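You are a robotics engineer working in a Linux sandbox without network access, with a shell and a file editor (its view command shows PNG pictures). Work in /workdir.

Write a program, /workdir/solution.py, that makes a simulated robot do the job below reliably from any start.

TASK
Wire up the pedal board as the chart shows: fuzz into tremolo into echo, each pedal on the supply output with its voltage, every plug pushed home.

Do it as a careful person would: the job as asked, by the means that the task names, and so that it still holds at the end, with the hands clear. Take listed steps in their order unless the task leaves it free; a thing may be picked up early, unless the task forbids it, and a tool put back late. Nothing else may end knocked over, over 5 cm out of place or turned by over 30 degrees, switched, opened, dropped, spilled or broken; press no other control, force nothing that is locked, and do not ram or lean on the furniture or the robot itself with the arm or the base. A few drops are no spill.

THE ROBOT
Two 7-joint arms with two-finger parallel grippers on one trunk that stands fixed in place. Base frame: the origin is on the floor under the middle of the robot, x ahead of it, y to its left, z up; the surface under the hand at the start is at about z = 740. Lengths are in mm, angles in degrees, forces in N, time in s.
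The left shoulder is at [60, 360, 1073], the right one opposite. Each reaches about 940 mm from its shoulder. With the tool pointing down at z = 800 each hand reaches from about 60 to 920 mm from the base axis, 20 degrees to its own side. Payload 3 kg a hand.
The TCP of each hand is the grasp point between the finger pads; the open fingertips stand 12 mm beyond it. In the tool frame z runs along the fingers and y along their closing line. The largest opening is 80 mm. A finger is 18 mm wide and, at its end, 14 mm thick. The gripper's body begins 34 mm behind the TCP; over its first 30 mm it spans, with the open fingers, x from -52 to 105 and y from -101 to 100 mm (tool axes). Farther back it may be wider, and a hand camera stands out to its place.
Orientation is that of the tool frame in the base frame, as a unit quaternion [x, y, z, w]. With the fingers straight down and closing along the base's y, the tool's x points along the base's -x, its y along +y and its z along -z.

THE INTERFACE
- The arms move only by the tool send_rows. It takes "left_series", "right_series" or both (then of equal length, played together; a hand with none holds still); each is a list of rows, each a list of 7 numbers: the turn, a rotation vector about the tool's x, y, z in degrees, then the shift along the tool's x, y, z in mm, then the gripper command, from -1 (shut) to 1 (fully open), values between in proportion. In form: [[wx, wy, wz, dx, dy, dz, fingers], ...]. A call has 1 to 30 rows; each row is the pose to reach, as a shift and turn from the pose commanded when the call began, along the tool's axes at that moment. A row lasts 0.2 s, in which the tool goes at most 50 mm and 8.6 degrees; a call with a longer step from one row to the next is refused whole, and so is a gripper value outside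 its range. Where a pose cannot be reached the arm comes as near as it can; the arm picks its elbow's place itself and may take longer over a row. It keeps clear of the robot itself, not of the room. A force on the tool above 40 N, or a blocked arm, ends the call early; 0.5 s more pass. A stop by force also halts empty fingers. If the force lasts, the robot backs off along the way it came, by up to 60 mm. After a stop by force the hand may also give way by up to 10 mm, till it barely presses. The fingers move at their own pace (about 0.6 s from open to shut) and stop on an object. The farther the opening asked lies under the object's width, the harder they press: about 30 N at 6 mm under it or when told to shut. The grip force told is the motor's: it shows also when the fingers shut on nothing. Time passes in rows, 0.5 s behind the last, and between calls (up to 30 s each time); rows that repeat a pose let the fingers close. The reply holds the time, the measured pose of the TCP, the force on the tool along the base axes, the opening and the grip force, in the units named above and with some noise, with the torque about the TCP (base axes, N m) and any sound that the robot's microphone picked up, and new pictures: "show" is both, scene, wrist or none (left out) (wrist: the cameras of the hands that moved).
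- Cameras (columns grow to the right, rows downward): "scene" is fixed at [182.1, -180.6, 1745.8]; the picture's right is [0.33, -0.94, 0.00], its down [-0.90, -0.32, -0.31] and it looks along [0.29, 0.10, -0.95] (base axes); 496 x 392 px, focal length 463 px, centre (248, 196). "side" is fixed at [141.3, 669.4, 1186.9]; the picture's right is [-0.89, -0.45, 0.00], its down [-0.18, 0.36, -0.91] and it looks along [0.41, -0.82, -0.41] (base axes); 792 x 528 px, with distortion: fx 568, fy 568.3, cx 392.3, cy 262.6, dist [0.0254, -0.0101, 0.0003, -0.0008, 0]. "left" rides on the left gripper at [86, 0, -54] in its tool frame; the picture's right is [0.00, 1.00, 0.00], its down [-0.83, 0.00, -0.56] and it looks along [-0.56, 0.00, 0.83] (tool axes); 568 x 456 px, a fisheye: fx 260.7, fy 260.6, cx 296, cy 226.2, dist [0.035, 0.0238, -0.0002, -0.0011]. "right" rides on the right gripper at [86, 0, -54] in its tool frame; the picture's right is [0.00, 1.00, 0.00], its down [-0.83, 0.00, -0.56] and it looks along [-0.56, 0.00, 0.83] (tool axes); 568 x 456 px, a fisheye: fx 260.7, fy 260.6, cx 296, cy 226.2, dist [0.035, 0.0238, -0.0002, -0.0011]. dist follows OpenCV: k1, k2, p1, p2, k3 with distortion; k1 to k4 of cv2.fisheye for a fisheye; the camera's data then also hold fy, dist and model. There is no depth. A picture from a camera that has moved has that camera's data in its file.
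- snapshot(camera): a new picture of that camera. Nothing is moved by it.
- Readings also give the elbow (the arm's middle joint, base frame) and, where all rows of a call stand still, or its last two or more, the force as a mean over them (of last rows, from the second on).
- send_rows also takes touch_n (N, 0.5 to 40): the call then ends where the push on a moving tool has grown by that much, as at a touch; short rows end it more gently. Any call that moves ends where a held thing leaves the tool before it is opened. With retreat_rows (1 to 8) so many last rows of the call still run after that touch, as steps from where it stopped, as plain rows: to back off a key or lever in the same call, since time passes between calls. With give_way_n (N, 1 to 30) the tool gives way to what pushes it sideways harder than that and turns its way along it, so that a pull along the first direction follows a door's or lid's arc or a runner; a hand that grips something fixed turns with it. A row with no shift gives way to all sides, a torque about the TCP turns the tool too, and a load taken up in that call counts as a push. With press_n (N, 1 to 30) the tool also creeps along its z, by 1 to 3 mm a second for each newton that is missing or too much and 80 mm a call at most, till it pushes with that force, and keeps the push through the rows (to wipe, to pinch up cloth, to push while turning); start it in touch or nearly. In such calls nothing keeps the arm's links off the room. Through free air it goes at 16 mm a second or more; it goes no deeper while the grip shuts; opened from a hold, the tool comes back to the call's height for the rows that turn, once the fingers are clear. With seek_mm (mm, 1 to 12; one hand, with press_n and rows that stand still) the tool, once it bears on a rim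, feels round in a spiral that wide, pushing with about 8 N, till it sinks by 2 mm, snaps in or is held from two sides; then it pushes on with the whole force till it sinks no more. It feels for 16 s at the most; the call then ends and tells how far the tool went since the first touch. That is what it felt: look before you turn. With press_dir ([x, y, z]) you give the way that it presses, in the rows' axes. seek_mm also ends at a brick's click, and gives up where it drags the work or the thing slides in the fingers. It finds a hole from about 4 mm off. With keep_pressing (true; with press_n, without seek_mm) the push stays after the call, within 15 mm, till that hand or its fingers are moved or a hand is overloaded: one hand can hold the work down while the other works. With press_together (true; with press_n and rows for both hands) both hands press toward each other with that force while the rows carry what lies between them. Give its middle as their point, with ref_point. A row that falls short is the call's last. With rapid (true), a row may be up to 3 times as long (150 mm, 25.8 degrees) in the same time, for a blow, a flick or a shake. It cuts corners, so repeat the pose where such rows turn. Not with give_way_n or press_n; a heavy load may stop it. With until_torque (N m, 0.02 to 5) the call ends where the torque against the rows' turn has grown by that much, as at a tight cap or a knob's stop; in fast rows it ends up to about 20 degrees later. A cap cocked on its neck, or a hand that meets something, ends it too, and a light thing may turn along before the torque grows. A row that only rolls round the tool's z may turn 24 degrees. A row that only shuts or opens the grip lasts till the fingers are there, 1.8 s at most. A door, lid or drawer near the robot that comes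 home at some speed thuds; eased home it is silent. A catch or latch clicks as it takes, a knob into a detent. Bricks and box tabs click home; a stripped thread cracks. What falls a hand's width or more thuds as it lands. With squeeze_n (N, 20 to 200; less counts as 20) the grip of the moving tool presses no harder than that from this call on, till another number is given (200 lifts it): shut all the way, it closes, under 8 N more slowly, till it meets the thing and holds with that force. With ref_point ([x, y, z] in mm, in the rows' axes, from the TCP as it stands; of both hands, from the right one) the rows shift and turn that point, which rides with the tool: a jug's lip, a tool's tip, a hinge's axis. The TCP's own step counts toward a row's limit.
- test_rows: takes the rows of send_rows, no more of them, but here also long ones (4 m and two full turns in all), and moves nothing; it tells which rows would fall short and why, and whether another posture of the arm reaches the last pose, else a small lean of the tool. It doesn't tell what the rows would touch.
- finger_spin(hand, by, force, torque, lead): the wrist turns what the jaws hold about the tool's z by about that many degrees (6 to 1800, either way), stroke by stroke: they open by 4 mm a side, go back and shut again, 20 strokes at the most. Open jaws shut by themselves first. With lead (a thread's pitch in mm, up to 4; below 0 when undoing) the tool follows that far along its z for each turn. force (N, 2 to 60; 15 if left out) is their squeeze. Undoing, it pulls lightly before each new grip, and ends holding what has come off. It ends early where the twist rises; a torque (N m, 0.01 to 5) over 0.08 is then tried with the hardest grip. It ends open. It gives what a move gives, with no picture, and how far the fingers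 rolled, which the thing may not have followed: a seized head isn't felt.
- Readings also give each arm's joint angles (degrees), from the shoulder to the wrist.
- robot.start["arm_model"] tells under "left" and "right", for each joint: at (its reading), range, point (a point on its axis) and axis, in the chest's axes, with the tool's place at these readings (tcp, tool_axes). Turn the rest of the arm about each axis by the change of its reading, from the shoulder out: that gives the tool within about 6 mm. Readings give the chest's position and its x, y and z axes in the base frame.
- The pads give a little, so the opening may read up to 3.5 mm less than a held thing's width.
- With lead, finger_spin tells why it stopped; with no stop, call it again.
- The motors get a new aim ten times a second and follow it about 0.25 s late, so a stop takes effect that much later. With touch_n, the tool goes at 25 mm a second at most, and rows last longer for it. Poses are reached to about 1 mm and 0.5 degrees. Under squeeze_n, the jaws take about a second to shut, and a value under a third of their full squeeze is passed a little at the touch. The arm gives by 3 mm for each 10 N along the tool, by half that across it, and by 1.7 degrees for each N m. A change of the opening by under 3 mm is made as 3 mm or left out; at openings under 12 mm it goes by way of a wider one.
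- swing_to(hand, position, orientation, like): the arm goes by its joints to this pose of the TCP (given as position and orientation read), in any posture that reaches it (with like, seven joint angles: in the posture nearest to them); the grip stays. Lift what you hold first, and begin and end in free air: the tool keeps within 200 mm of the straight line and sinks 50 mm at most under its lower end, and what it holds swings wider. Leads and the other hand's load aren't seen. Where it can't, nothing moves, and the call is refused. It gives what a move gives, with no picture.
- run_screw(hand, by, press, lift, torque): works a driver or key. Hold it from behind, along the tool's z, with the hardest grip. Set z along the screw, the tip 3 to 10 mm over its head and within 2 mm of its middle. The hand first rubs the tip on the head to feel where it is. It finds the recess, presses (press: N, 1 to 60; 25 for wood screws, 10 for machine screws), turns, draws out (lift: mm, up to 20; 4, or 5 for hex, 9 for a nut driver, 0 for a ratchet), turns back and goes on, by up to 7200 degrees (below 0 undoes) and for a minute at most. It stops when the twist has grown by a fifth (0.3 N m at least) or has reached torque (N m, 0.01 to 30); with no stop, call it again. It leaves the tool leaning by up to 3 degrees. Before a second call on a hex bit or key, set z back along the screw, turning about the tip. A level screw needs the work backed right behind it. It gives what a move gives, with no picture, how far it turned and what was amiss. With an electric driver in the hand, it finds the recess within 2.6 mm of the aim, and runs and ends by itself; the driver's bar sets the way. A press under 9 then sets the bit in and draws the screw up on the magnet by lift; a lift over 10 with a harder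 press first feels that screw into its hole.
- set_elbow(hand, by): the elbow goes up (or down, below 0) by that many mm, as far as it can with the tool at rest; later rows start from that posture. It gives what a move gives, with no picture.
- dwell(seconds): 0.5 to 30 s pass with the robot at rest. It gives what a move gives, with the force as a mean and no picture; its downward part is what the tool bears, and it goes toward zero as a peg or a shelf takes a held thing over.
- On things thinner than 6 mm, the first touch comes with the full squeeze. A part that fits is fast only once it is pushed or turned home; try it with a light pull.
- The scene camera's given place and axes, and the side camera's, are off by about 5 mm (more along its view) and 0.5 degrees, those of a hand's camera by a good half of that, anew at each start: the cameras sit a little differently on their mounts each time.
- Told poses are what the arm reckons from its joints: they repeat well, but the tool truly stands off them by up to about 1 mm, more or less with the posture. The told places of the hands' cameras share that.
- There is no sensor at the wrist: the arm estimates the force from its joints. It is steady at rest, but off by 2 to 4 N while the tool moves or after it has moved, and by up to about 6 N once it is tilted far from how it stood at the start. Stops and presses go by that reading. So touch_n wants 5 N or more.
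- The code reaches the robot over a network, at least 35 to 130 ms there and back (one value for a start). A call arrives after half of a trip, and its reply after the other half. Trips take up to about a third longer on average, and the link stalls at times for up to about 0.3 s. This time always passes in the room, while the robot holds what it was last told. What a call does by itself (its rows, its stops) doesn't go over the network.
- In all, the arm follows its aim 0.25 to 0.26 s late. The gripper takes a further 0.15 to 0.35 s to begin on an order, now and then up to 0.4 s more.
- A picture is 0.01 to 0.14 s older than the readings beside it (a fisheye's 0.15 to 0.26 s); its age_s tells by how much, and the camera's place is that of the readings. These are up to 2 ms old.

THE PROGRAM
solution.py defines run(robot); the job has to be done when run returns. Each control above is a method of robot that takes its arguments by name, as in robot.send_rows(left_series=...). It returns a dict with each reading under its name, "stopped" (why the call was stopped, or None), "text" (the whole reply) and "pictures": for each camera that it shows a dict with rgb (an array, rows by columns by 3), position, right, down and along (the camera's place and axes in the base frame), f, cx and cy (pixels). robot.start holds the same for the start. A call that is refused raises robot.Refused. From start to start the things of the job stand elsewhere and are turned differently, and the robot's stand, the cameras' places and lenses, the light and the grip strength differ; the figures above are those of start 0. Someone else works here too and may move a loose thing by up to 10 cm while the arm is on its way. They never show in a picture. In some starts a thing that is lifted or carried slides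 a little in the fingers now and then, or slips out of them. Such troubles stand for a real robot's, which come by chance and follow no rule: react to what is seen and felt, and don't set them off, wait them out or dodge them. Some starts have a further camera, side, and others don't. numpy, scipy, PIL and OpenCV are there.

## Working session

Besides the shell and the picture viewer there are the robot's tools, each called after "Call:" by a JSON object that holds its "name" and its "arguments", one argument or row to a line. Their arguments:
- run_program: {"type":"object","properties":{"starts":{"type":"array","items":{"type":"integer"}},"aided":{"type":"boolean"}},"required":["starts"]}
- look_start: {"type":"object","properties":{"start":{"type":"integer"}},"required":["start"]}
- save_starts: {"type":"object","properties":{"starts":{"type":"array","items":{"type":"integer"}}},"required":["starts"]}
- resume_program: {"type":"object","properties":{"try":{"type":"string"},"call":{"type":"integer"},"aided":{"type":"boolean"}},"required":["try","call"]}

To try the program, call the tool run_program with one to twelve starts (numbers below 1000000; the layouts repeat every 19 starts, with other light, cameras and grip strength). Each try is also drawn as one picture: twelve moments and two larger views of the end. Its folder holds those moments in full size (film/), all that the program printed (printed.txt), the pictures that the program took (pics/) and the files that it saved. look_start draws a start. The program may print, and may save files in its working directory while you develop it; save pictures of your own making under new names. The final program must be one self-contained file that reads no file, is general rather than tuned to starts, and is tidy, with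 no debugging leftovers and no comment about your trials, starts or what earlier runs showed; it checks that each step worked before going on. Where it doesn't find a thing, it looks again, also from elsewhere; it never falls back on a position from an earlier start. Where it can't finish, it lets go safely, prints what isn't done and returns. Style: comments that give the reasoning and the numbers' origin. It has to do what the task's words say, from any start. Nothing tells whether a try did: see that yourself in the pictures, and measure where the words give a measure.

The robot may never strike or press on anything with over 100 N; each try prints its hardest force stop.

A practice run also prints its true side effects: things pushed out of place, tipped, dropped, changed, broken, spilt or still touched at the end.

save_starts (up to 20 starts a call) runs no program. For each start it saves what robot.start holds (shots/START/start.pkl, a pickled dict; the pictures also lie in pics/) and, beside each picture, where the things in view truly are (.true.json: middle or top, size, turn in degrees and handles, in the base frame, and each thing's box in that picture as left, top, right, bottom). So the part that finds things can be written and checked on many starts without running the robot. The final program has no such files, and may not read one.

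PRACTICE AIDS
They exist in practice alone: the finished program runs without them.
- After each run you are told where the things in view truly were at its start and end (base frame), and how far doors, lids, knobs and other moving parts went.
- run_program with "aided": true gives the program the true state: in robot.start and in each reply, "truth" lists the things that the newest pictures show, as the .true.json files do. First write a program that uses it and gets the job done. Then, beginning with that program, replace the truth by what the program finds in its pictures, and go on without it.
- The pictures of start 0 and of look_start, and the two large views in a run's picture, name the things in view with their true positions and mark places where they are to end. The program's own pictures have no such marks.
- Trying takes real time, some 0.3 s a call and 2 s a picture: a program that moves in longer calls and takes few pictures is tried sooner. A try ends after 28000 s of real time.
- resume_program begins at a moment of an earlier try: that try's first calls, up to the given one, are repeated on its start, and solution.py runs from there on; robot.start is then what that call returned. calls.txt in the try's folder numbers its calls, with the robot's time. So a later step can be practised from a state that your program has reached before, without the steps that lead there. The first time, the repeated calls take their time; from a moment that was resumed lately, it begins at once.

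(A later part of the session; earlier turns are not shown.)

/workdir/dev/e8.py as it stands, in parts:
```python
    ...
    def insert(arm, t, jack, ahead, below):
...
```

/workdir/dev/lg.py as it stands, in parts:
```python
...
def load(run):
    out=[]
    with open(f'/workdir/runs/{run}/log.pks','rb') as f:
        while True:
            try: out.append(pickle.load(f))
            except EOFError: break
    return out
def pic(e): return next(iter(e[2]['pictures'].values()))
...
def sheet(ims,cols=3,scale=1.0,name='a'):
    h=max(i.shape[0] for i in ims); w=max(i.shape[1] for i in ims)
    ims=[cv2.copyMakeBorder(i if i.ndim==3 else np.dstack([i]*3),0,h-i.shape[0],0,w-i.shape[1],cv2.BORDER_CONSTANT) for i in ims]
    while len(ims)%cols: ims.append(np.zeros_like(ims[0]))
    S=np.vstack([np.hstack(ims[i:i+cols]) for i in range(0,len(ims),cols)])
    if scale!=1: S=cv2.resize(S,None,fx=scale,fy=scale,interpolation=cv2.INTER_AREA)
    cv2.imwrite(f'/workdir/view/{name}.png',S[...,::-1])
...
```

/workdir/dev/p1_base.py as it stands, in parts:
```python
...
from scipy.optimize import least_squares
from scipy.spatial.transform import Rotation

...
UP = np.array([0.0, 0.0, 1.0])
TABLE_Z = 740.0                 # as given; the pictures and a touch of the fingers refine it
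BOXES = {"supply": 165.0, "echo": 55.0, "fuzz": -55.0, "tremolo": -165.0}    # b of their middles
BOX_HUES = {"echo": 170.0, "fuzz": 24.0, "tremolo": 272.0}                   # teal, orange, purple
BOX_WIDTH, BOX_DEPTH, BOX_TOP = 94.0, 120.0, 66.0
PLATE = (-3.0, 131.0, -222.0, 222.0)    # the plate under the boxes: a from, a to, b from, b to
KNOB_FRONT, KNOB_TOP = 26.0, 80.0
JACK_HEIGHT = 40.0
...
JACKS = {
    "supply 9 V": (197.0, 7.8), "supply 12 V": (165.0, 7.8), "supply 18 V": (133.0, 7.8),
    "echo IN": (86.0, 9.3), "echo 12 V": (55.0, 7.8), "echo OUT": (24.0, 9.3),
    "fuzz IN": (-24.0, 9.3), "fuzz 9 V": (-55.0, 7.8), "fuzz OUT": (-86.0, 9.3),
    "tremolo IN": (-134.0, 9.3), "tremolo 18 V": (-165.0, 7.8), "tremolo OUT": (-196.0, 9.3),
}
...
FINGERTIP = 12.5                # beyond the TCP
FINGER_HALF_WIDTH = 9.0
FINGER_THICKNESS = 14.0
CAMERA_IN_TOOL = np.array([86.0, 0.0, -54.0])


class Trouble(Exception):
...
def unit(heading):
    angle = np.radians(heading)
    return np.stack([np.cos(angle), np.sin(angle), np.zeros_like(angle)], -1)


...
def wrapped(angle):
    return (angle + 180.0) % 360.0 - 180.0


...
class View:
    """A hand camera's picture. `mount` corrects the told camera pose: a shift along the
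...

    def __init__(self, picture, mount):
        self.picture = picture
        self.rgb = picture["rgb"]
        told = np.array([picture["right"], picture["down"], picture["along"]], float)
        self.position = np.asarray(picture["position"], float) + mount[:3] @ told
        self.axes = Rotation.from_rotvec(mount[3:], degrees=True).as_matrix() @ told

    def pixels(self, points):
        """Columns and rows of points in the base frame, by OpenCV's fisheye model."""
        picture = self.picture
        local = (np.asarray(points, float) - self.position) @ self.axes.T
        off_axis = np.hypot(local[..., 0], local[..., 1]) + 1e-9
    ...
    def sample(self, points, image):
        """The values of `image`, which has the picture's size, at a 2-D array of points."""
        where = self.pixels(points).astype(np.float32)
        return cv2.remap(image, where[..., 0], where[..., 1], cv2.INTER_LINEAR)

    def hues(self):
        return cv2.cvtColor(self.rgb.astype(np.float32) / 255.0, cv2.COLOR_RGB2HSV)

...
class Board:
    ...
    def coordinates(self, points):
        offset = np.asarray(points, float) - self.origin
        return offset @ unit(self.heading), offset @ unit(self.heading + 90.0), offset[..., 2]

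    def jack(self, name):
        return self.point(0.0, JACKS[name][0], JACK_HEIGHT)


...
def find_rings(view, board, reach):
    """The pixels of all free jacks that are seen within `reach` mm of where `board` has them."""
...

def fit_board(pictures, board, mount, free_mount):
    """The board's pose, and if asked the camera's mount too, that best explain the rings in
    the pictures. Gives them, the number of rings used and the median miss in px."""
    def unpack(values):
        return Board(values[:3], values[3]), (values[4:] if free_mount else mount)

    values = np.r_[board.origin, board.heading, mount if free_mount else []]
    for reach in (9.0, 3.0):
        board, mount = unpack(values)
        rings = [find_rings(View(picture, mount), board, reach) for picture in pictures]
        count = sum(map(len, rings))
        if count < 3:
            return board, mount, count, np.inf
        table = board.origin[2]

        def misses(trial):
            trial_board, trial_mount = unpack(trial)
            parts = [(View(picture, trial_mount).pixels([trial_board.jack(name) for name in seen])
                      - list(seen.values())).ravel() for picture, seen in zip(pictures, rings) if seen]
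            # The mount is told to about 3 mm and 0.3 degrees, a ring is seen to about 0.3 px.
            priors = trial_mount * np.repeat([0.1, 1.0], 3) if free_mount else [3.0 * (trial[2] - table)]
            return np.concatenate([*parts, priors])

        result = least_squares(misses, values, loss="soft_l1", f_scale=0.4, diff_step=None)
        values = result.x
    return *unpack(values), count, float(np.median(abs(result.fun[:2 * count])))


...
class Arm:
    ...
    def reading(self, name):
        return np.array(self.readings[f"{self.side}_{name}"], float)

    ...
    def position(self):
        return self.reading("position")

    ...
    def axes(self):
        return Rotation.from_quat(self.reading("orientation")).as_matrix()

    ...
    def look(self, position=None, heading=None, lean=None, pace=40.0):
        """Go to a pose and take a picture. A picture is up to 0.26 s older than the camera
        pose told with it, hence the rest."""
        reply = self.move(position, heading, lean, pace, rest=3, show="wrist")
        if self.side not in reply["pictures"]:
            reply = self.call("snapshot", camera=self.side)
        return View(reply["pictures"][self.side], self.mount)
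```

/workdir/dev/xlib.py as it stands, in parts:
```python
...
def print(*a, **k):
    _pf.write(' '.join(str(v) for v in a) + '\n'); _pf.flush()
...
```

View /workdir/view/a.png

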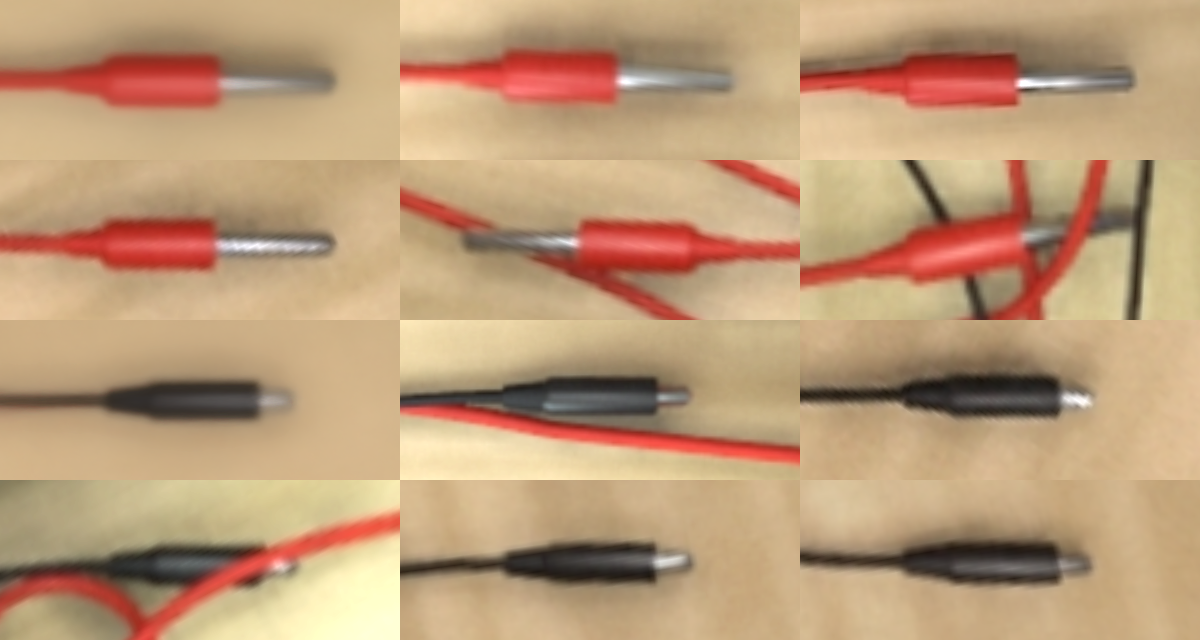

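```bash
cd /workdir && cat > dev/p2_see.py <<'E'


# ---------------------------------------------------------------------------------------------
# The leads
# ---------------------------------------------------------------------------------------------
@dataclass(frozen=True)
class Kind:
    """A kind of lead. Places along a plug count forward from its shoulder, the front of the
    handle, which bears on the jack once the plug is home."""
    name: str
    layer: int          # of the Scene
    radius: float       # of the handle
    handle: float       # its length
    pin: float          # its length
    cord_radius: float


RED, BLACK, METAL, BARE, HIDDEN = range(5)      # the layers of a Scene
PATCH = Kind("patch", RED, radius=6.5, handle=28.0, pin=30.0, cord_radius=2.5)
POWER = Kind("power", BLACK, radius=5.0, handle=26.0, pin=9.5, cord_radius=1.5)
PLUG_TAIL = 38.0        # from the shoulder back to where the cord begins, in both kinds
CORD_LENGTH = 400.0


@dataclass(eq=False)
class Plug:
    kind: Kind
    shoulder: np.ndarray
    heading: float
    score: float = 1.0

    def point(self, along, across=0.0):
        along, across = (np.asarray(v, float)[..., None] for v in (along, across))
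        return self.shoulder + along * unit(self.heading) + across * unit(self.heading + 90.0)

    def distance(self, other):
        return float(np.linalg.norm((self.shoulder - other.shoulder)[:2]))


def lattice(*spans, step):
    """Points that fill a box, given by its (from, to) along each axis."""
    lines = [np.linspace(low, high, int(np.ceil(abs(high - low) / step)) + 1) for low, high in spans]
    return np.stack(np.meshgrid(*lines, indexing="ij"), -1).reshape(-1, len(spans))


def hand_parts(opening):
    """The hand as boxes in the tool frame; the first five are what its own camera sees of it."""
    half = opening / 2.0
    parts = []
    for side in (1.0, -1.0):
        parts.append(((-9.0, 9.0), (side * half, side * (half + FINGER_THICKNESS)), (-8.0, FINGERTIP)))
        parts.append(((-10.0, 10.0), (side * (half + 5.0), side * (half + 29.0)), (-35.0, -8.0)))
    return parts + [((-22.0, 22.0), (-100.0, 100.0), (-90.0, -34.0)),      # body
                    ((-52.0, -22.0), (-20.0, 20.0), (-90.0, -44.0)),       # block on its front
                    ((60.0, 112.0), (-25.0, 25.0), (-90.0, -44.0))]        # camera


def board_parts(plugged):
    """The board and the plugs in it as boxes in board coordinates."""
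    parts = [(PLATE[:2], (b, b + PLATE[3] / 2), (0.0, 20.0)) for b in np.linspace(*PLATE[2:], 5)[:4]]
    parts += [((0.0, BOX_DEPTH), (b - BOX_WIDTH / 2, b + BOX_WIDTH / 2), (0.0, BOX_TOP)) for b in BOXES.values()]
    parts += [((KNOB_FRONT, 60.0), (BOXES[name] - 40.0, BOXES[name] + 40.0), (0.0, KNOB_TOP)) for name in BOX_HUES]
    return parts + [((-PLUG_TAIL, 0.0), (JACKS[name][0] - 6.5, JACKS[name][0] + 6.5),
                     (JACK_HEIGHT - 6.5, JACK_HEIGHT + 6.5)) for name in plugged]


class Scene:
    """A map of the table top in cells of 1 mm, put together from hand-camera pictures. Its
    layers tell, from 0 to 1, how far a cell shows red lead, black lead, metal, bare wood, or
    nothing because it is hidden."""

    CORNER, SHAPE = np.array([0.0, -1000.0]), (1100, 1800)
    HEIGHT = 5.5        # above the table, where the axes of lying plugs are

    def __init__(self):
        self.layers = np.zeros((*self.SHAPE, 5), np.float32)
        self.layers[..., HIDDEN] = 1.0
        self.detail = np.zeros(self.SHAPE, np.float32)      # px per mm of the picture used

    def add(self, view, board, plugged):
        """Take over the cells that this picture shows in more detail than the earlier ones."""
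        level = board.origin[2] + self.HEIGHT
        above = view.position[2] - level
        middle = (view.position[:2] - self.CORNER).astype(int)
        window = tuple(slice(max(0, at - int(2 * above)), min(size, at + int(2 * above)))
                       for at, size in zip(middle, self.SHAPE))
        x, y = np.mgrid[window] + self.CORNER[:, None, None]
        points = np.stack([x, y, np.full_like(x, level)], -1)
        distance = np.linalg.norm(points - view.position, axis=2)
        detail = view.picture["f"] * above / distance ** 2
        solids = [board.point(*lattice(*part, step=30.0).T) for part in board_parts(plugged)]
        visible = (view.sample(points, view.open_pixels(solids)) > 0.99) & (detail > 0.4)
        if visible.sum() < 1000:
            return
        layers = classify(view.sample(points, view.rgb.astype(np.float32)) + 1.0, visible, detail)
        # A cell beside something that hides others yields to a picture with a clear view.
        margin = cv2.distanceTransform(visible.astype(np.uint8), cv2.DIST_L2, 3)
        detail = visible * detail * np.clip(0.3 + margin / 30.0, 0.0, 1.0)
        better = detail > self.detail[window]
        self.layers[window][better] = layers[better]
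        self.detail[window][better] = detail[better]

    def at(self, points):
        """All layers at the points, along a new last axis."""
        cells = (np.asarray(points)[..., :2] - self.CORNER).astype(np.float32)
        flat = cells.reshape(-1, 2)
        values = [ndimage.map_coordinates(self.layers[..., layer], flat.T, order=1, cval=float(layer == HIDDEN))
                  for layer in range(5)]
        return np.stack(values, -1).reshape(*cells.shape[:-1], 5)

    def plug_scores(self, kind, poses):
        """How much each pose (x, y, heading) looks like a plug: about 1 at best."""
        r, length = kind.radius, kind.handle
        regions = [((2.0 - length, -1.5), (0.0, r - 3.0)),                  # the handle's core
                   ((2.0 - length, -1.5), (r - 2.0, r - 1.0)),              # its edges
                   ((2.0 - length, -1.5), (r + 1.5, r + 3.0)),              # beside it
                   ((1.5, 5.0), (3.5, r)),                                  # before the shoulder
                   ((2.0, kind.pin - 2.0), (0.0, 1.5)),                     # the pin
                   ((kind.pin + 2.0, kind.pin + 9.0), (0.0, 2.0)),          # beyond the tip
                   ((-PLUG_TAIL - 4.0, -length), (0.0, 1.0)),               # strain relief and cord
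                   ((-PLUG_TAIL - 2.0, -length - 5.0), (r - 0.5, r + 1.0))]     # beside those
        turn = np.radians(poses[:, 2:])
        means = []
        for region in regions:
            along, across = lattice(*region, step=2.0).T
            along, across = np.r_[along, along], np.r_[across, -across]
            seen = self.at(np.stack([poses[:, :1] + along * np.cos(turn) - across * np.sin(turn),
                                     poses[:, 1:2] + along * np.sin(turn) + across * np.cos(turn)], -1))
            means.append(seen.mean(1))
        core, edges, beside, before, pin, beyond, tail, beside_tail = means
        own, other = kind.layer, RED + BLACK - kind.layer
        # A cord of the other colour may lie over a plug, so that counts as half a match.
        filled = [part[:, own] + 0.5 * part[:, other] * np.minimum(1.0, 1.5 * core[:, own]) for part in (core, edges)]
        return (0.5 * filled[0] + 0.9 * filled[1] + 0.25 * pin[:, METAL] + 0.25 * tail[:, own]
                - 0.35 * beside[:, own] - 0.2 * before[:, own] - 0.25 * pin[:, own] - 0.15 * beyond[:, own]
                - 0.2 * beside_tail[:, own] - 0.3 * (1.0 - beside[:, [RED, BLACK, BARE]].sum(1)).clip(0.0) - 0.8)

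    def plugs(self, kind, table, least=0.45):
        """All plugs of a kind that lie in view, the surest first."""
        thick = cv2.GaussianBlur(self.layers[..., kind.layer], (0, 0), 0.6 * kind.radius)
        cells = np.argwhere((thick > 0.68) & (thick >= ndimage.maximum_filter(thick, 3) - 0.03))
        cells = np.unique(cells // 2, axis=0) * 2.0 + 0.5 + self.CORNER
        if not len(cells):
            return []
        headings = np.arange(0.0, 360.0, 10.0)
        shoulders = cells[:, None] + kind.handle / 2 * unit(headings)[:, :2]
        poses = np.column_stack([shoulders.reshape(-1, 2), np.tile(headings, len(cells))])
        middles = np.repeat(cells, len(headings), axis=0)
        scores = self.plug_scores(kind, poses)
        found = []
        while scores.max() > least - 0.2:
            pose = poses[scores.argmax()]
            scores[np.linalg.norm(middles - middles[scores.argmax()], axis=1) < 1.5 * kind.radius] = -1.0
            for size in (1.0, 1.0, 0.5, 0.5, 0.25):
                # Shifts of the handle's middle and turns about it.
                trials = size * lattice((-1.0, 1.0), (-1.0, 1.0), (-1.0, 1.0), step=1.0) * [1.0, 1.0, 3.0] + pose
                trials[:, :2] += kind.handle / 2 * (unit(trials[:, 2]) - unit(pose[2]))[:, :2]
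                tried = self.plug_scores(kind, trials)
                pose = trials[tried.argmax()]
            plug = Plug(kind, np.r_[pose[:2], table + kind.radius], wrapped(pose[2]), float(tried.max()))
            if plug.score > least:
                found.append(plug)
        found.sort(key=lambda plug: -plug.score)
        apart = []
        for plug in found:
            body = plug.point(np.linspace(4.0 - kind.handle, -4.0, 5))
            if all(cdist(body, other.point(np.linspace(-kind.handle, 0.0, 14))).min() > 1.2 * kind.radius
                   for other in apart):
                apart.append(plug)
        return apart


def classify(rgb, visible, detail):
    """The layers of a Scene from a rectified picture. Colours count relative to the wood around
    them, which takes out the light and the camera's colour cast."""
    brightness = rgb.sum(2)
    near = visible & (detail > 0.5 * detail[visible].max())
    low, high = np.percentile(brightness[near], [55.0, 90.0])       # the table is lighter than the floor
    typical = np.median(rgb[near & (brightness >= low) & (brightness <= high)], axis=0)
    wood = np.broadcast_to(typical, rgb.shape)
    for _ in range(2):
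        red, green, blue = np.moveaxis(cv2.GaussianBlur(rgb, (0, 0), 1.0) / wood, 2, 0)
        woody = (visible & (abs(red / green - 1.0) < 0.1) & (abs(blue / green - 1.0) < 0.2)
                 & (green > 0.65)).astype(np.float32)
        weight = cv2.blur(cv2.blur(woody, (31, 31)), (31, 31))[..., None]
        total = cv2.blur(cv2.blur(rgb * woody[..., None], (31, 31)), (31, 31))
        wood = (total + 0.01 * typical) / (weight + 0.01)
    red, green, blue = np.moveaxis(rgb / wood, 2, 0)
    # Against the wood, red lead shows as (1.0, 0.4, 0.4), black as (0.3, 0.3, 0.4) with grey
    # highlights, a pin as (0.7, 0.8, 1.0) and a shadow as (0.8, 0.8, 0.8).
    reds = np.clip(((red - green) / np.maximum(red, 0.6) - 0.12) / 0.33, 0.0, 1.0)
    greys = np.clip(((blue - red) / np.maximum(red, 0.4) - 0.05) / 0.2, 0.0, 1.0)
    blacks = np.clip((0.72 + 0.12 * greys - red) / 0.27, 0.0, 1.0)
    layers = np.stack([reds, blacks * (1.0 - reds), greys * np.clip((red - 0.4) / 0.2, 0.0, 1.0)], -1)
    # What stays off the wood's colour over more than 30 mm is no lead, but floor or furniture.
    foreign = ((layers.max(2) > 0.3) | (green < 0.6) | ~visible).astype(np.uint8)
    foreign = cv2.morphologyEx(foreign, cv2.MORPH_OPEN, cv2.getStructuringElement(cv2.MORPH_ELLIPSE, (31, 31)))
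    table = (visible & (foreign == 0))[..., None]
    return np.concatenate([layers * table, (1.0 - layers.max(2, keepdims=True)) * table, ~visible[..., None]], 2)
E
python3 - <<'E'
s=open('/workdir/dev/p1_base.py').read()
s=s.replace("from scipy.spatial.transform","from scipy.spatial.distance import cdist\nfrom scipy.spatial.transform")
s=s.replace('''    def __init__(self, picture, mount):
        self.picture = picture
''','''    def __init__(self, picture, mount, hand=()):
        self.picture = picture
        self.hand = hand        # point sets of the hand's parts, which are in the picture too
''')
s=s.replace('''    def hues(self):''','''    def open_pixels(self, solids):
        """1 where the picture shows neither the lens's rim, the hand nor one of the `solids`."""
        picture = self.picture
        mask = np.zeros(self.rgb.shape[:2], np.uint8)
        rim = picture["f"] * self.RIM * np.polyval([*picture["dist"][::-1], 1.0], self.RIM ** 2)
        cv2.circle(mask, (round(picture["cx"]), round(picture["cy"])), round(rim), 1, -1)
        for parts, margin in ((self.hand, 14), (solids, 3)):
            for points in parts:
                outline = cv2.convexHull(self.pixels(points).round().astype(np.int32))
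                cv2.fillConvexPoly(mask, outline, 0)
                cv2.polylines(mask, [outline], True, 0, margin)
        return mask.astype(np.float32)

    def hues(self):''')
open('/workdir/dev/p1_base.py','w').write(s)
E
cat > dev/tl.py <<'E'
import sys,os,time; sys.path.insert(0,'/workdir/dev')
from lg import *
exec(open('/workdir/dev/p1_base.py').read()+open('/workdir/dev/p2_see.py').read())
np.set_printoptions(precision=1,suppress=True,linewidth=200)
def view_of(e):
    sd=side(e); r=e[2]; ax=Rotation.from_quat(r[sd+'_orientation']).as_matrix()
    hand=[lattice(*p,step=10.)@ax.T+r[sd+'_position'] for p in hand_parts(r[sd+'_opening'])[:5]]
    o,h,m=e[3][sd][:3]
    return View(pic(e),m,hand),Board(o*[1,1,0]+UP*740,h)
def plugged_of(e,B):
    return [n for n in JACKS for t in e[2].get('truth',[]) if 'plug' in t['name'] and np.linalg.norm(np.array(t['centre'])-B.jack(n))<22]
def render(sc,plugs=(),box=None,paths=()):
    l=sc.layers
    im=np.clip(l[...,RED,None]*[255,40,40]+l[...,METAL,None]*[60,200,255]*(1-l[...,BLACK,None])+l[...,BARE,None]*[230,220,190]+l[...,HIDDEN,None]*[90,90,130]+np.clip(1-l.sum(2),0,1)[...,None]*[60,120,60],0,255).astype(np.uint8)
    im=np.ascontiguousarray(im)
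    P=lambda p:(int(round(p[1]-sc.CORNER[1])),int(round(p[0]-sc.CORNER[0])))
    for k,path in enumerate(paths): cv2.polylines(im,[np.array([P(p) for p in path])],False,[(0,255,0),(255,255,0),(0,255,255),(255,0,255)][k%4],1)
    for p in plugs:
        cv2.line(im,P(p.point(-p.kind.handle)),P(p.point(0)),(0,255,0),1); cv2.circle(im,P(p.point(0)),3,(0,160,0),1)
    w=np.argwhere(sc.detail>0); lo,hi=w.min(0),w.max(0)
    if box is not None: lo,hi=np.array(box[0])-sc.CORNER.astype(int),np.array(box[1])-sc.CORNER.astype(int)
    return np.ascontiguousarray(im[lo[0]:hi[0],lo[1]:hi[1]][::-1,::-1])
E
cat > /tmp/t.py <<'E'
exec(open('/workdir/dev/tl.py').read())
ims=[]
for run,idx in (('008_start1',(26,27,28)),('009_start6',(33,34,35)),('010_start9',(-1,-2)),('010_start25',(-1,-2))):
    L=load(run); sc=Scene(); t=time.time()
    for i in idx:
        v,B=view_of(L[i]); sc.add(v,B,plugged_of(L[i],B))
    t1=time.time(); P=sc.plugs(PATCH,740)+sc.plugs(POWER,740); print([L[i][0] for i in idx],t1-t,time.time()-t1,[round(p.score,2) for p in P])
    o=B.origin.astype(int); ims.append(render(sc,P,((o[0]-330,o[1]-600),(o[0]+150,o[1]+330))))
sheet(ims,2)
E
python3 /tmp/t.py
```

```text
['survey', 'survey', 'survey'] 1.616335153579712 0.8764965534210205 [1.04, 1.04, 1.03, 1.01, 1.04, 1.01, 1.01, 1.0, 0.97, 0.96]
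['survey', 'survey', 'close'] 0.9857487678527832 1.0782945156097412 [1.05, 1.03, 1.01, 1.0, 0.92, 0.91, 0.9, 0.62, 0.47]
['survey', 'survey'] 0.9450771808624268 0.704378604888916 [0.79, 0.69, 1.0, 0.99, 0.98, 0.66, 0.64]
['survey', 'survey'] 0.7213971614837646 0.7520701885223389 [0.91, 0.86, 0.81, 0.99, 0.99, 0.98, 0.79]
```

View /workdir/view/a.png

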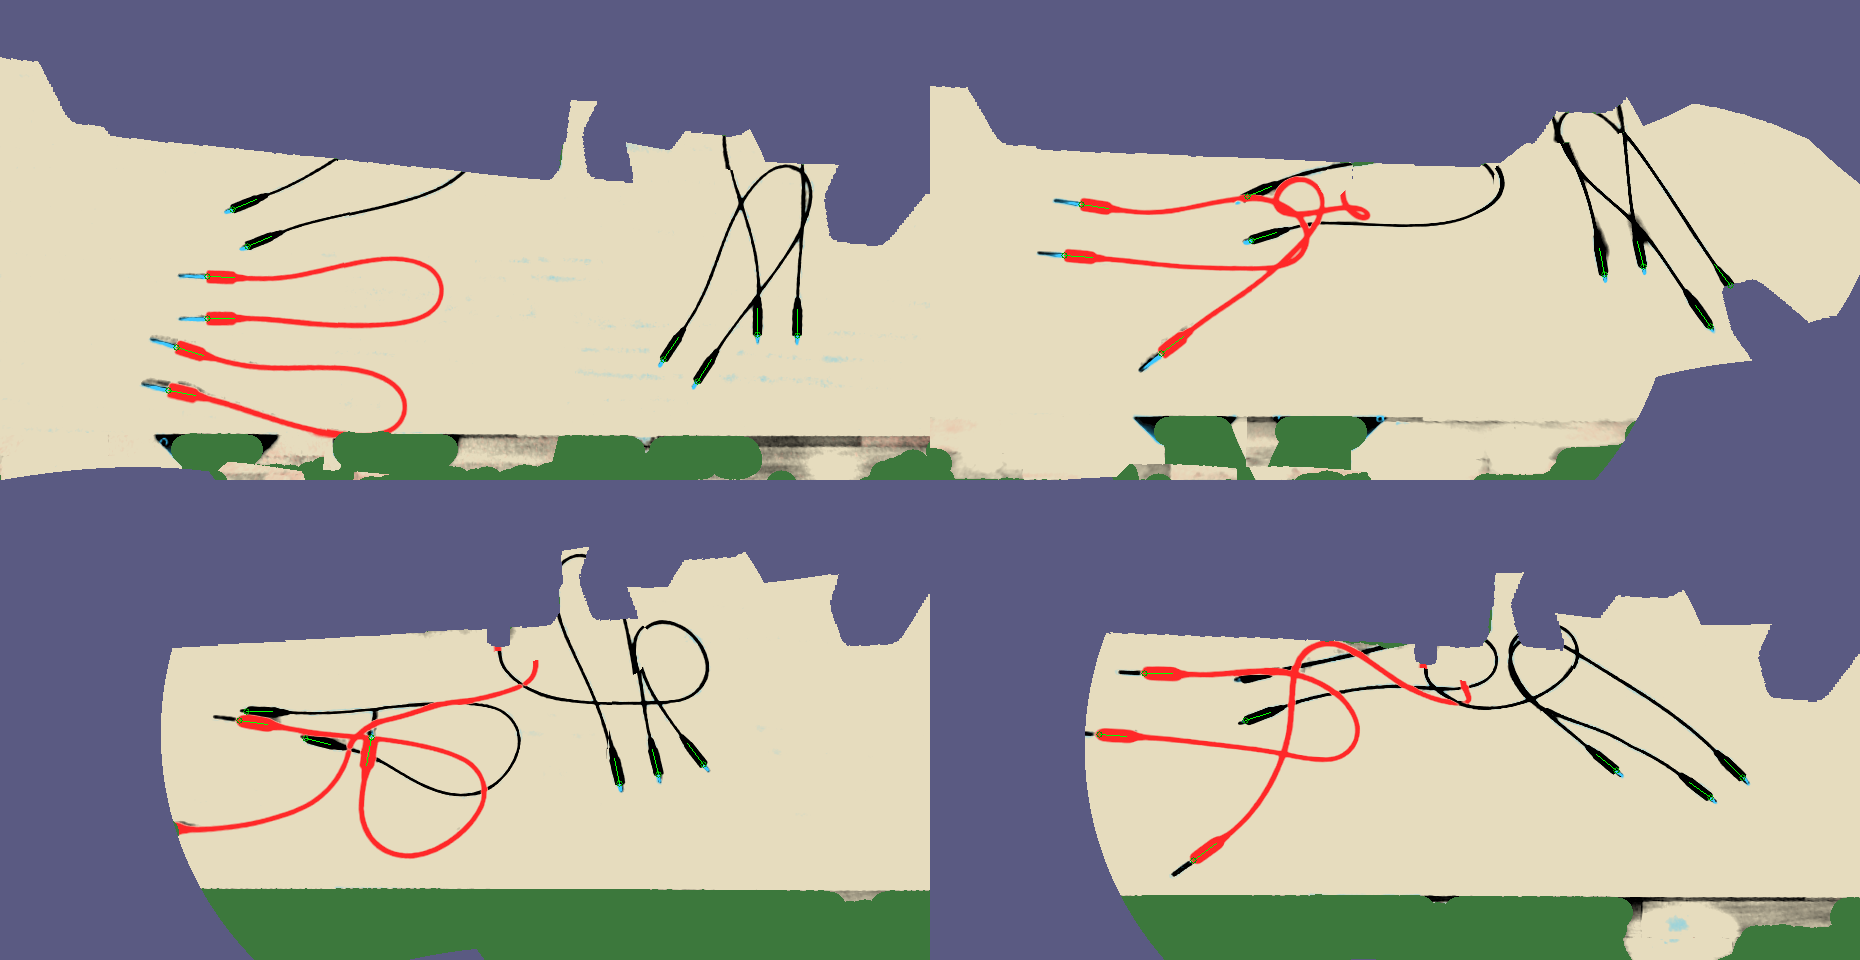

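```bash
cd /workdir && cat > /tmp/t.py <<'E'
exec(open('/workdir/dev/tl.py').read())
ims=[]
for run in sorted(os.listdir('runs')):
    if not os.path.exists(f'runs/{run}/log.pks'): continue
    L=load(run); e=[e for e in L if e[0]=='survey' and side(e)=='right'][1]
    ims.append(pic(e)['rgb'][::-1,::-1])
sheet(ims[:12],4,0.7)
E
python3 /tmp/t.py
```

```text
(no output)
```

View /workdir/view/a.png

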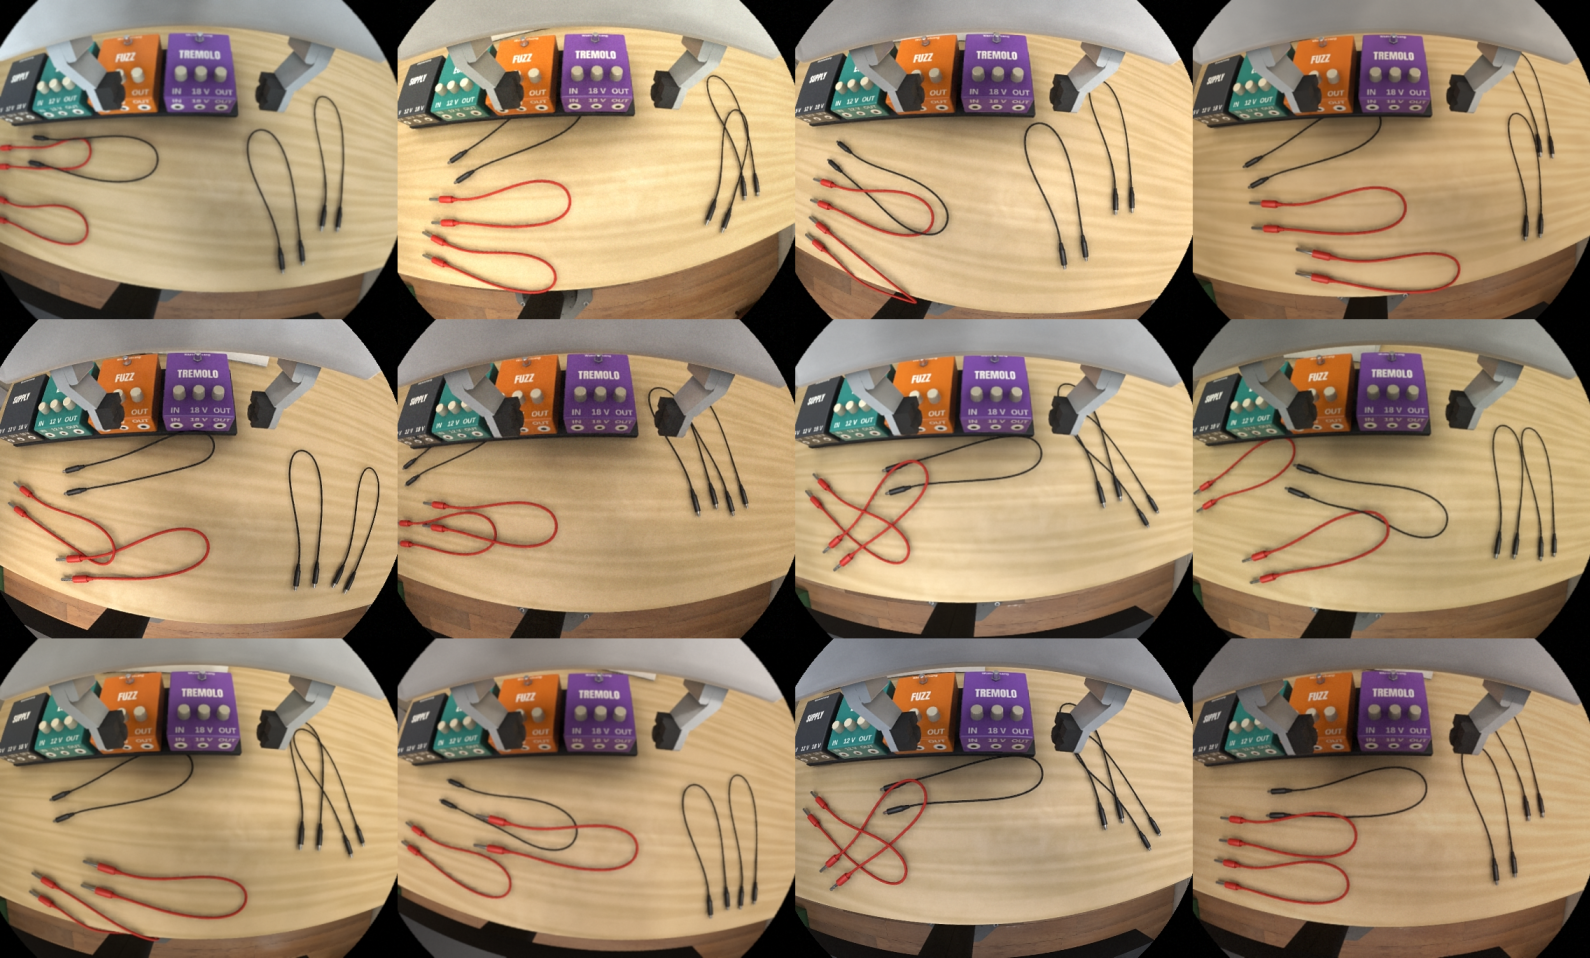

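```bash
cd /workdir && python3 - <<'E'
s=open('/workdir/dev/p1_base.py').read()
a=s.index("def fit_board("); b=s.index("# ----",a)
s=s[:a]+'''def finger_middle(pictures):
    """The picture's column halfway between the open fingers, which the picture is symmetric
    about. The edge between each dark pad and its white finger shows on any background."""
    view = View(pictures[0], np.zeros(6))
    across, depth = np.meshgrid(np.arange(-64.0, 64.01, 0.1), np.arange(2.0, 9.1, 1.0))
    pad_plane = np.stack([np.full_like(across, FINGER_HALF_WIDTH), across, depth], -1)
    grey = np.mean([picture["rgb"] for picture in pictures], axis=(0, 3), dtype=np.float32)
    profile = view.sample(view.from_tool(pad_plane), grey).mean(0)
    outward = ndimage.gaussian_filter1d(np.log(profile + 10.0), 4.0, order=1) * np.sign(across[0])
    edges = [across[0, np.argmax(outward * (side * across[0] > 44.0))] for side in (1.0, -1.0)]
    return view.pixels(view.from_tool([FINGER_HALF_WIDTH, np.mean(edges), 5.5]))[0]


def fit_board(pictures, board, mount, calibrate=False):
    """The board's pose that best explains the rings in the pictures, and with `calibrate` the
    camera's mount too. Gives both and the names of the jacks that were seen."""
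    def unpack(values):
        return Board(values[:3], values[3]), (values[4:] if calibrate else mount)

    def misses(values):
        trial, trial_mount = unpack(values)
        views = [View(picture, trial_mount) for picture in pictures]
        parts = [(view.pixels([trial.jack(name) for name in seen]) - list(seen.values())).ravel()
                 for view, seen in zip(views, rings) if seen]
        if not calibrate:       # the board stays on the table, and one ring alone can't turn it
            return np.concatenate([*parts, (values[2:] - first[2:]) * [10.0, 0.1]])
        # A ring is seen to about 0.3 px; the mount is told to about 3 mm and 0.3 degrees.
        pads = views[0].pixels(views[0].from_tool([FINGER_HALF_WIDTH, 0.0, 5.5]))[0]
        return np.concatenate([*parts, trial_mount * np.repeat([0.1, 1.0], 3),
                               np.repeat([pads - middle, values[2] - TABLE_Z], 4) * 0.7])

    middle = finger_middle(pictures) if calibrate else None
    first = values = np.r_[board.origin, board.heading, mount if calibrate else []]
    for reach in (9.0, 3.0):
        board, mount = unpack(values)
        rings = [find_rings(View(picture, mount), board, reach) for picture in pictures]
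        if not any(rings):
            break
        values = least_squares(misses, values, loss="soft_l1", f_scale=0.4).x
    return *unpack(values), {name for seen in rings for name in seen}


def table_edge(views, board):
    """The table's front edge as a point and the heading that leads inward from it: the line
    before the board across which the pictures darken most, all along it."""
    best, edge = -np.inf, None
    out, along = np.meshgrid(np.arange(-480.0, -120.0), np.arange(-300.0, 301.0, 10.0), indexing="ij")
    pictures = [(view, np.log(view.rgb[..., 1] + np.float32(10.0)), view.open_pixels([])) for view in views]
    for heading in board.heading + np.arange(-20.0, 20.1, 0.5):
        trial = Board(board.origin, heading)
        points = trial.point(out, along)
        total, count = 0.0, 10.0
        for view, green, free in pictures:
            seen = ndimage.minimum_filter1d(view.sample(points, free), 25, axis=0) > 0.99
            # Cords are darker than the wood on both sides: closing wipes them out.
            wood = ndimage.grey_closing(view.sample(points, green), (15, 1))
            rise = np.clip(ndimage.gaussian_filter1d(wood, 2.0, axis=0, order=1), -0.05, 0.05)
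            total, count = total + (rise * seen).sum(1), count + seen.sum(1)
        score = total / count
        if score.max() > best:
            best, edge = score.max(), Board(trial.point(out[score.argmax(), 0], 0.0), heading)
    return edge


'''+s[b:]
s=s.replace('''    def __init__(self, picture, mount, hand=()):
        self.picture = picture
        self.hand = hand        # point sets of the hand's parts, which are in the picture too
''','''    def __init__(self, picture, mount, opening=80.0):
        self.picture = picture
        self.opening = opening      # of the fingers, which are in the picture too
''')
s=s.replace('''        self.axes = Rotation.from_rotvec(mount[3:], degrees=True).as_matrix() @ told
''','''        self.axes = Rotation.from_rotvec(mount[3:], degrees=True).as_matrix() @ told
        self.tool = told.T @ CAMERA_AXES_IN_TOOL

    def from_tool(self, points):
        return (np.asarray(points, float) - CAMERA_IN_TOOL) @ self.tool.T + self.picture["position"]
''')
s=s.replace('''        for parts, margin in ((self.hand, 14), (solids, 3)):''','''        hand = [self.from_tool(lattice(*part, step=10.0)) for part in hand_parts(self.opening)[:5]]
        for parts, margin in ((hand, 14), (solids, 3)):''')
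s=s.replace('''CAMERA_IN_TOOL = np.array([86.0, 0.0, -54.0])
''','''CAMERA_IN_TOOL = np.array([86.0, 0.0, -54.0])
CAMERA_AXES_IN_TOOL = np.array([[0.0, 1.0, 0.0], [-0.8262, 0.0, -0.5634], [-0.5634, 0.0, 0.8262]])
''')
s=s.replace('''return View(reply["pictures"][self.side], self.mount)''','''return View(reply["pictures"][self.side], self.mount, float(self.reading("opening")))''')
open('/workdir/dev/p1_base.py','w').write(s)
t=open('/workdir/dev/tl.py').read()
t=t.replace("    hand=[lattice(*p,step=10.)@ax.T+r[sd+'_position'] for p in hand_parts(r[sd+'_opening'])[:5]]\n","").replace("View(pic(e),m,hand)","View(pic(e),m,r[sd+'_opening'])")
open('/workdir/dev/tl.py','w').write(t)
E
cat > /tmp/t.py <<'E'
exec(open('/workdir/dev/tl.py').read())
for run in sorted(os.listdir('runs')):
    if not os.path.exists(f'runs/{run}/log.pks'): continue
    L=load(run); T=[t for e in L[:8] for t in e[2]['truth'] if t['name']=='pedal board'][0]; out=run
    for sd in ('left','right'):
        C=[e for e in L if e[0]=='cal' and side(e)==sd]; P=[pic(e) for e in C]; o,h,m=L[-1][3][sd]
        B,m2,seen=fit_board(P,Board(o,h),np.zeros(6),True)
        v=View(P[0],np.zeros(6)); r=C[0][2]
        loc=Rotation.from_quat(r[sd+'_orientation']).as_matrix().T@np.c_[v.position-r[sd+'_position'],v.axes[2]]
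        out+=' | old %s new %s %s'%(np.array(Board(o,h).coordinates(T['centre'])),np.array(B.coordinates(T['centre'])),np.round(m2*[1,1,1,10,10,10]))
    t=time.time(); E=table_edge([view_of(e)[0] for e in L if e[0]=='survey' and side(e)=='right'][:2],B)
    print(out,E.origin[:2],round(E.heading,1),round(time.time()-t,1))
print(np.round(loc.T*[[1],[1000]],1))
E
python3 /tmp/t.py
```

```text
008_start0 | old [64.4 -3.9 40.2] new [64.4 -3.9 40.1] [ 1.  1.  1.  2.  0. -4.] | old [65.  -4.7 39.6] new [65.  -4.7 39.8] [ 1.  0.  2. -1.  3.  1.] [280.8  -6.1] -0.1 0.4
008_start1 | old [64.  -4.4 40.5] new [64.  -4.4 40.2] [ 1. -0.  1.  2.  1. -3.] | old [64.2 -5.4 40.3] new [64.2 -5.2 40.1] [-0. -2. -1.  4.  0. -2.] [ 381.7 -128. ] 0.1 0.4
009_start2 | old [64.9 -4.4 41. ] new [64.7 -5.  40.3] [ 2.  4.  1. -2. -1.  2.] | old [64.  -4.3 40.8] new [63.9 -4.5 40.3] [ 1. -1. -2.  2.  1.  1.] [383.  -95.8] -0.1 0.4
009_start3 | old [63.9 -4.8 41.6] new [63.7 -4.9 40.7] [ 1. -1. -1. -0.  1.  2.] | old [64.9 -4.5 41. ] new [64.8 -4.3 40.3] [ 0. -1. -3.  4. -2. -1.] [328.7  29.8] 0.5 0.4
009_start4 | old [64.1 -5.4 40.9] new [64.1 -5.2 40.3] [-1.  2. -4.  3. -1.  2.] | old [64.2 -6.6 40.1] new [64.2 -6.5 40. ] [-3. -2. -3.  0. -1. -1.] [280.5 -37.9] 0.4 0.4
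009_start5 | old [64.4 -5.4 41.8] new [64.3 -5.1 40.8] [ 3. -1. -0.  2. -0.  4.] | old [64.7 -5.4 39.4] new [64.8 -5.4 39.8] [ 1.  4.  2.  3. -2.  1.] [331.1 -34.9] 0.2 0.4
009_start6 | old [64.4 -4.7 40.6] new [64.4 -4.6 40.2] [-1.  3.  3.  0.  3.  3.] | old [65.2 -5.1 40.5] new [65.1 -5.  40.2] [ 0.  1. -2. -0.  0. -2.] [280.1   3.6] -0.2 0.4
009_start7 | old [65.7 -4.1 41. ] new [65.6 -4.5 40.3] [ 2.  0. -1.  5.  1.  0.] | old [65.3 -6.2 40.4] new [65.2 -5.8 40.1] [-1. -1.  1.  2. -0.  2.] [329.7 -50.8] 0.0 0.4
010_start11 | old [63.3 -6.5 40.9] new [63.2 -6.4 40.3] [-0.  3. -5.  2.  4.  4.] | old [63.1 -6.  40.6] new [63.1 -5.8 40.2] [ 1. -1.  2.  2. -2. -1.] [282.8 -65.6] -0.1 0.4
010_start12 | old [63.7 -6.4 40.2] new [63.7 -6.  40.1] [-1.  0. -4.  0.  1.  1.] | old [63.7 -6.3 40.1] new [63.7 -5.9 40. ] [ 1. -1. -1.  2. -1.  3.] [233.  -78.1] -0.0 0.4
010_start25 | old [63.7 -3.2 41.8] new [63.6 -3.5 40.7] [ 1. -3. -5.  5. -3. -3.] | old [63.5 -4.5 39.6] new [63.5 -4.3 39.9] [1. 1. 3. 1. 2. 2.] [282.7   3.1] -0.3 0.4
010_start8 | old [64.6 -5.  41.6] new [64.5 -5.  40.6] [ 1.  2.  1.  2. -6.  4.] | old [64.3 -5.5 40.4] new [64.3 -5.3 40.2] [ 0.  3.  3.  2. -1.  2.] [278.6 -75.7] 0.1 0.4
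010_start9 | old [64.1 -5.9 41.5] new [64.2 -2.4 40.7] [-1. -2.  8.  3. -2.  6.] | old [63.1 -4.5 39.6] new [63.1 -4.4 39.9] [ 3.  1.  2.  2. -2.  3.] [ 380.7 -159.2] -0.1 0.4
[[  85.5    0.4  -54.3]
 [-562.2   -0.6  827.1]]
```

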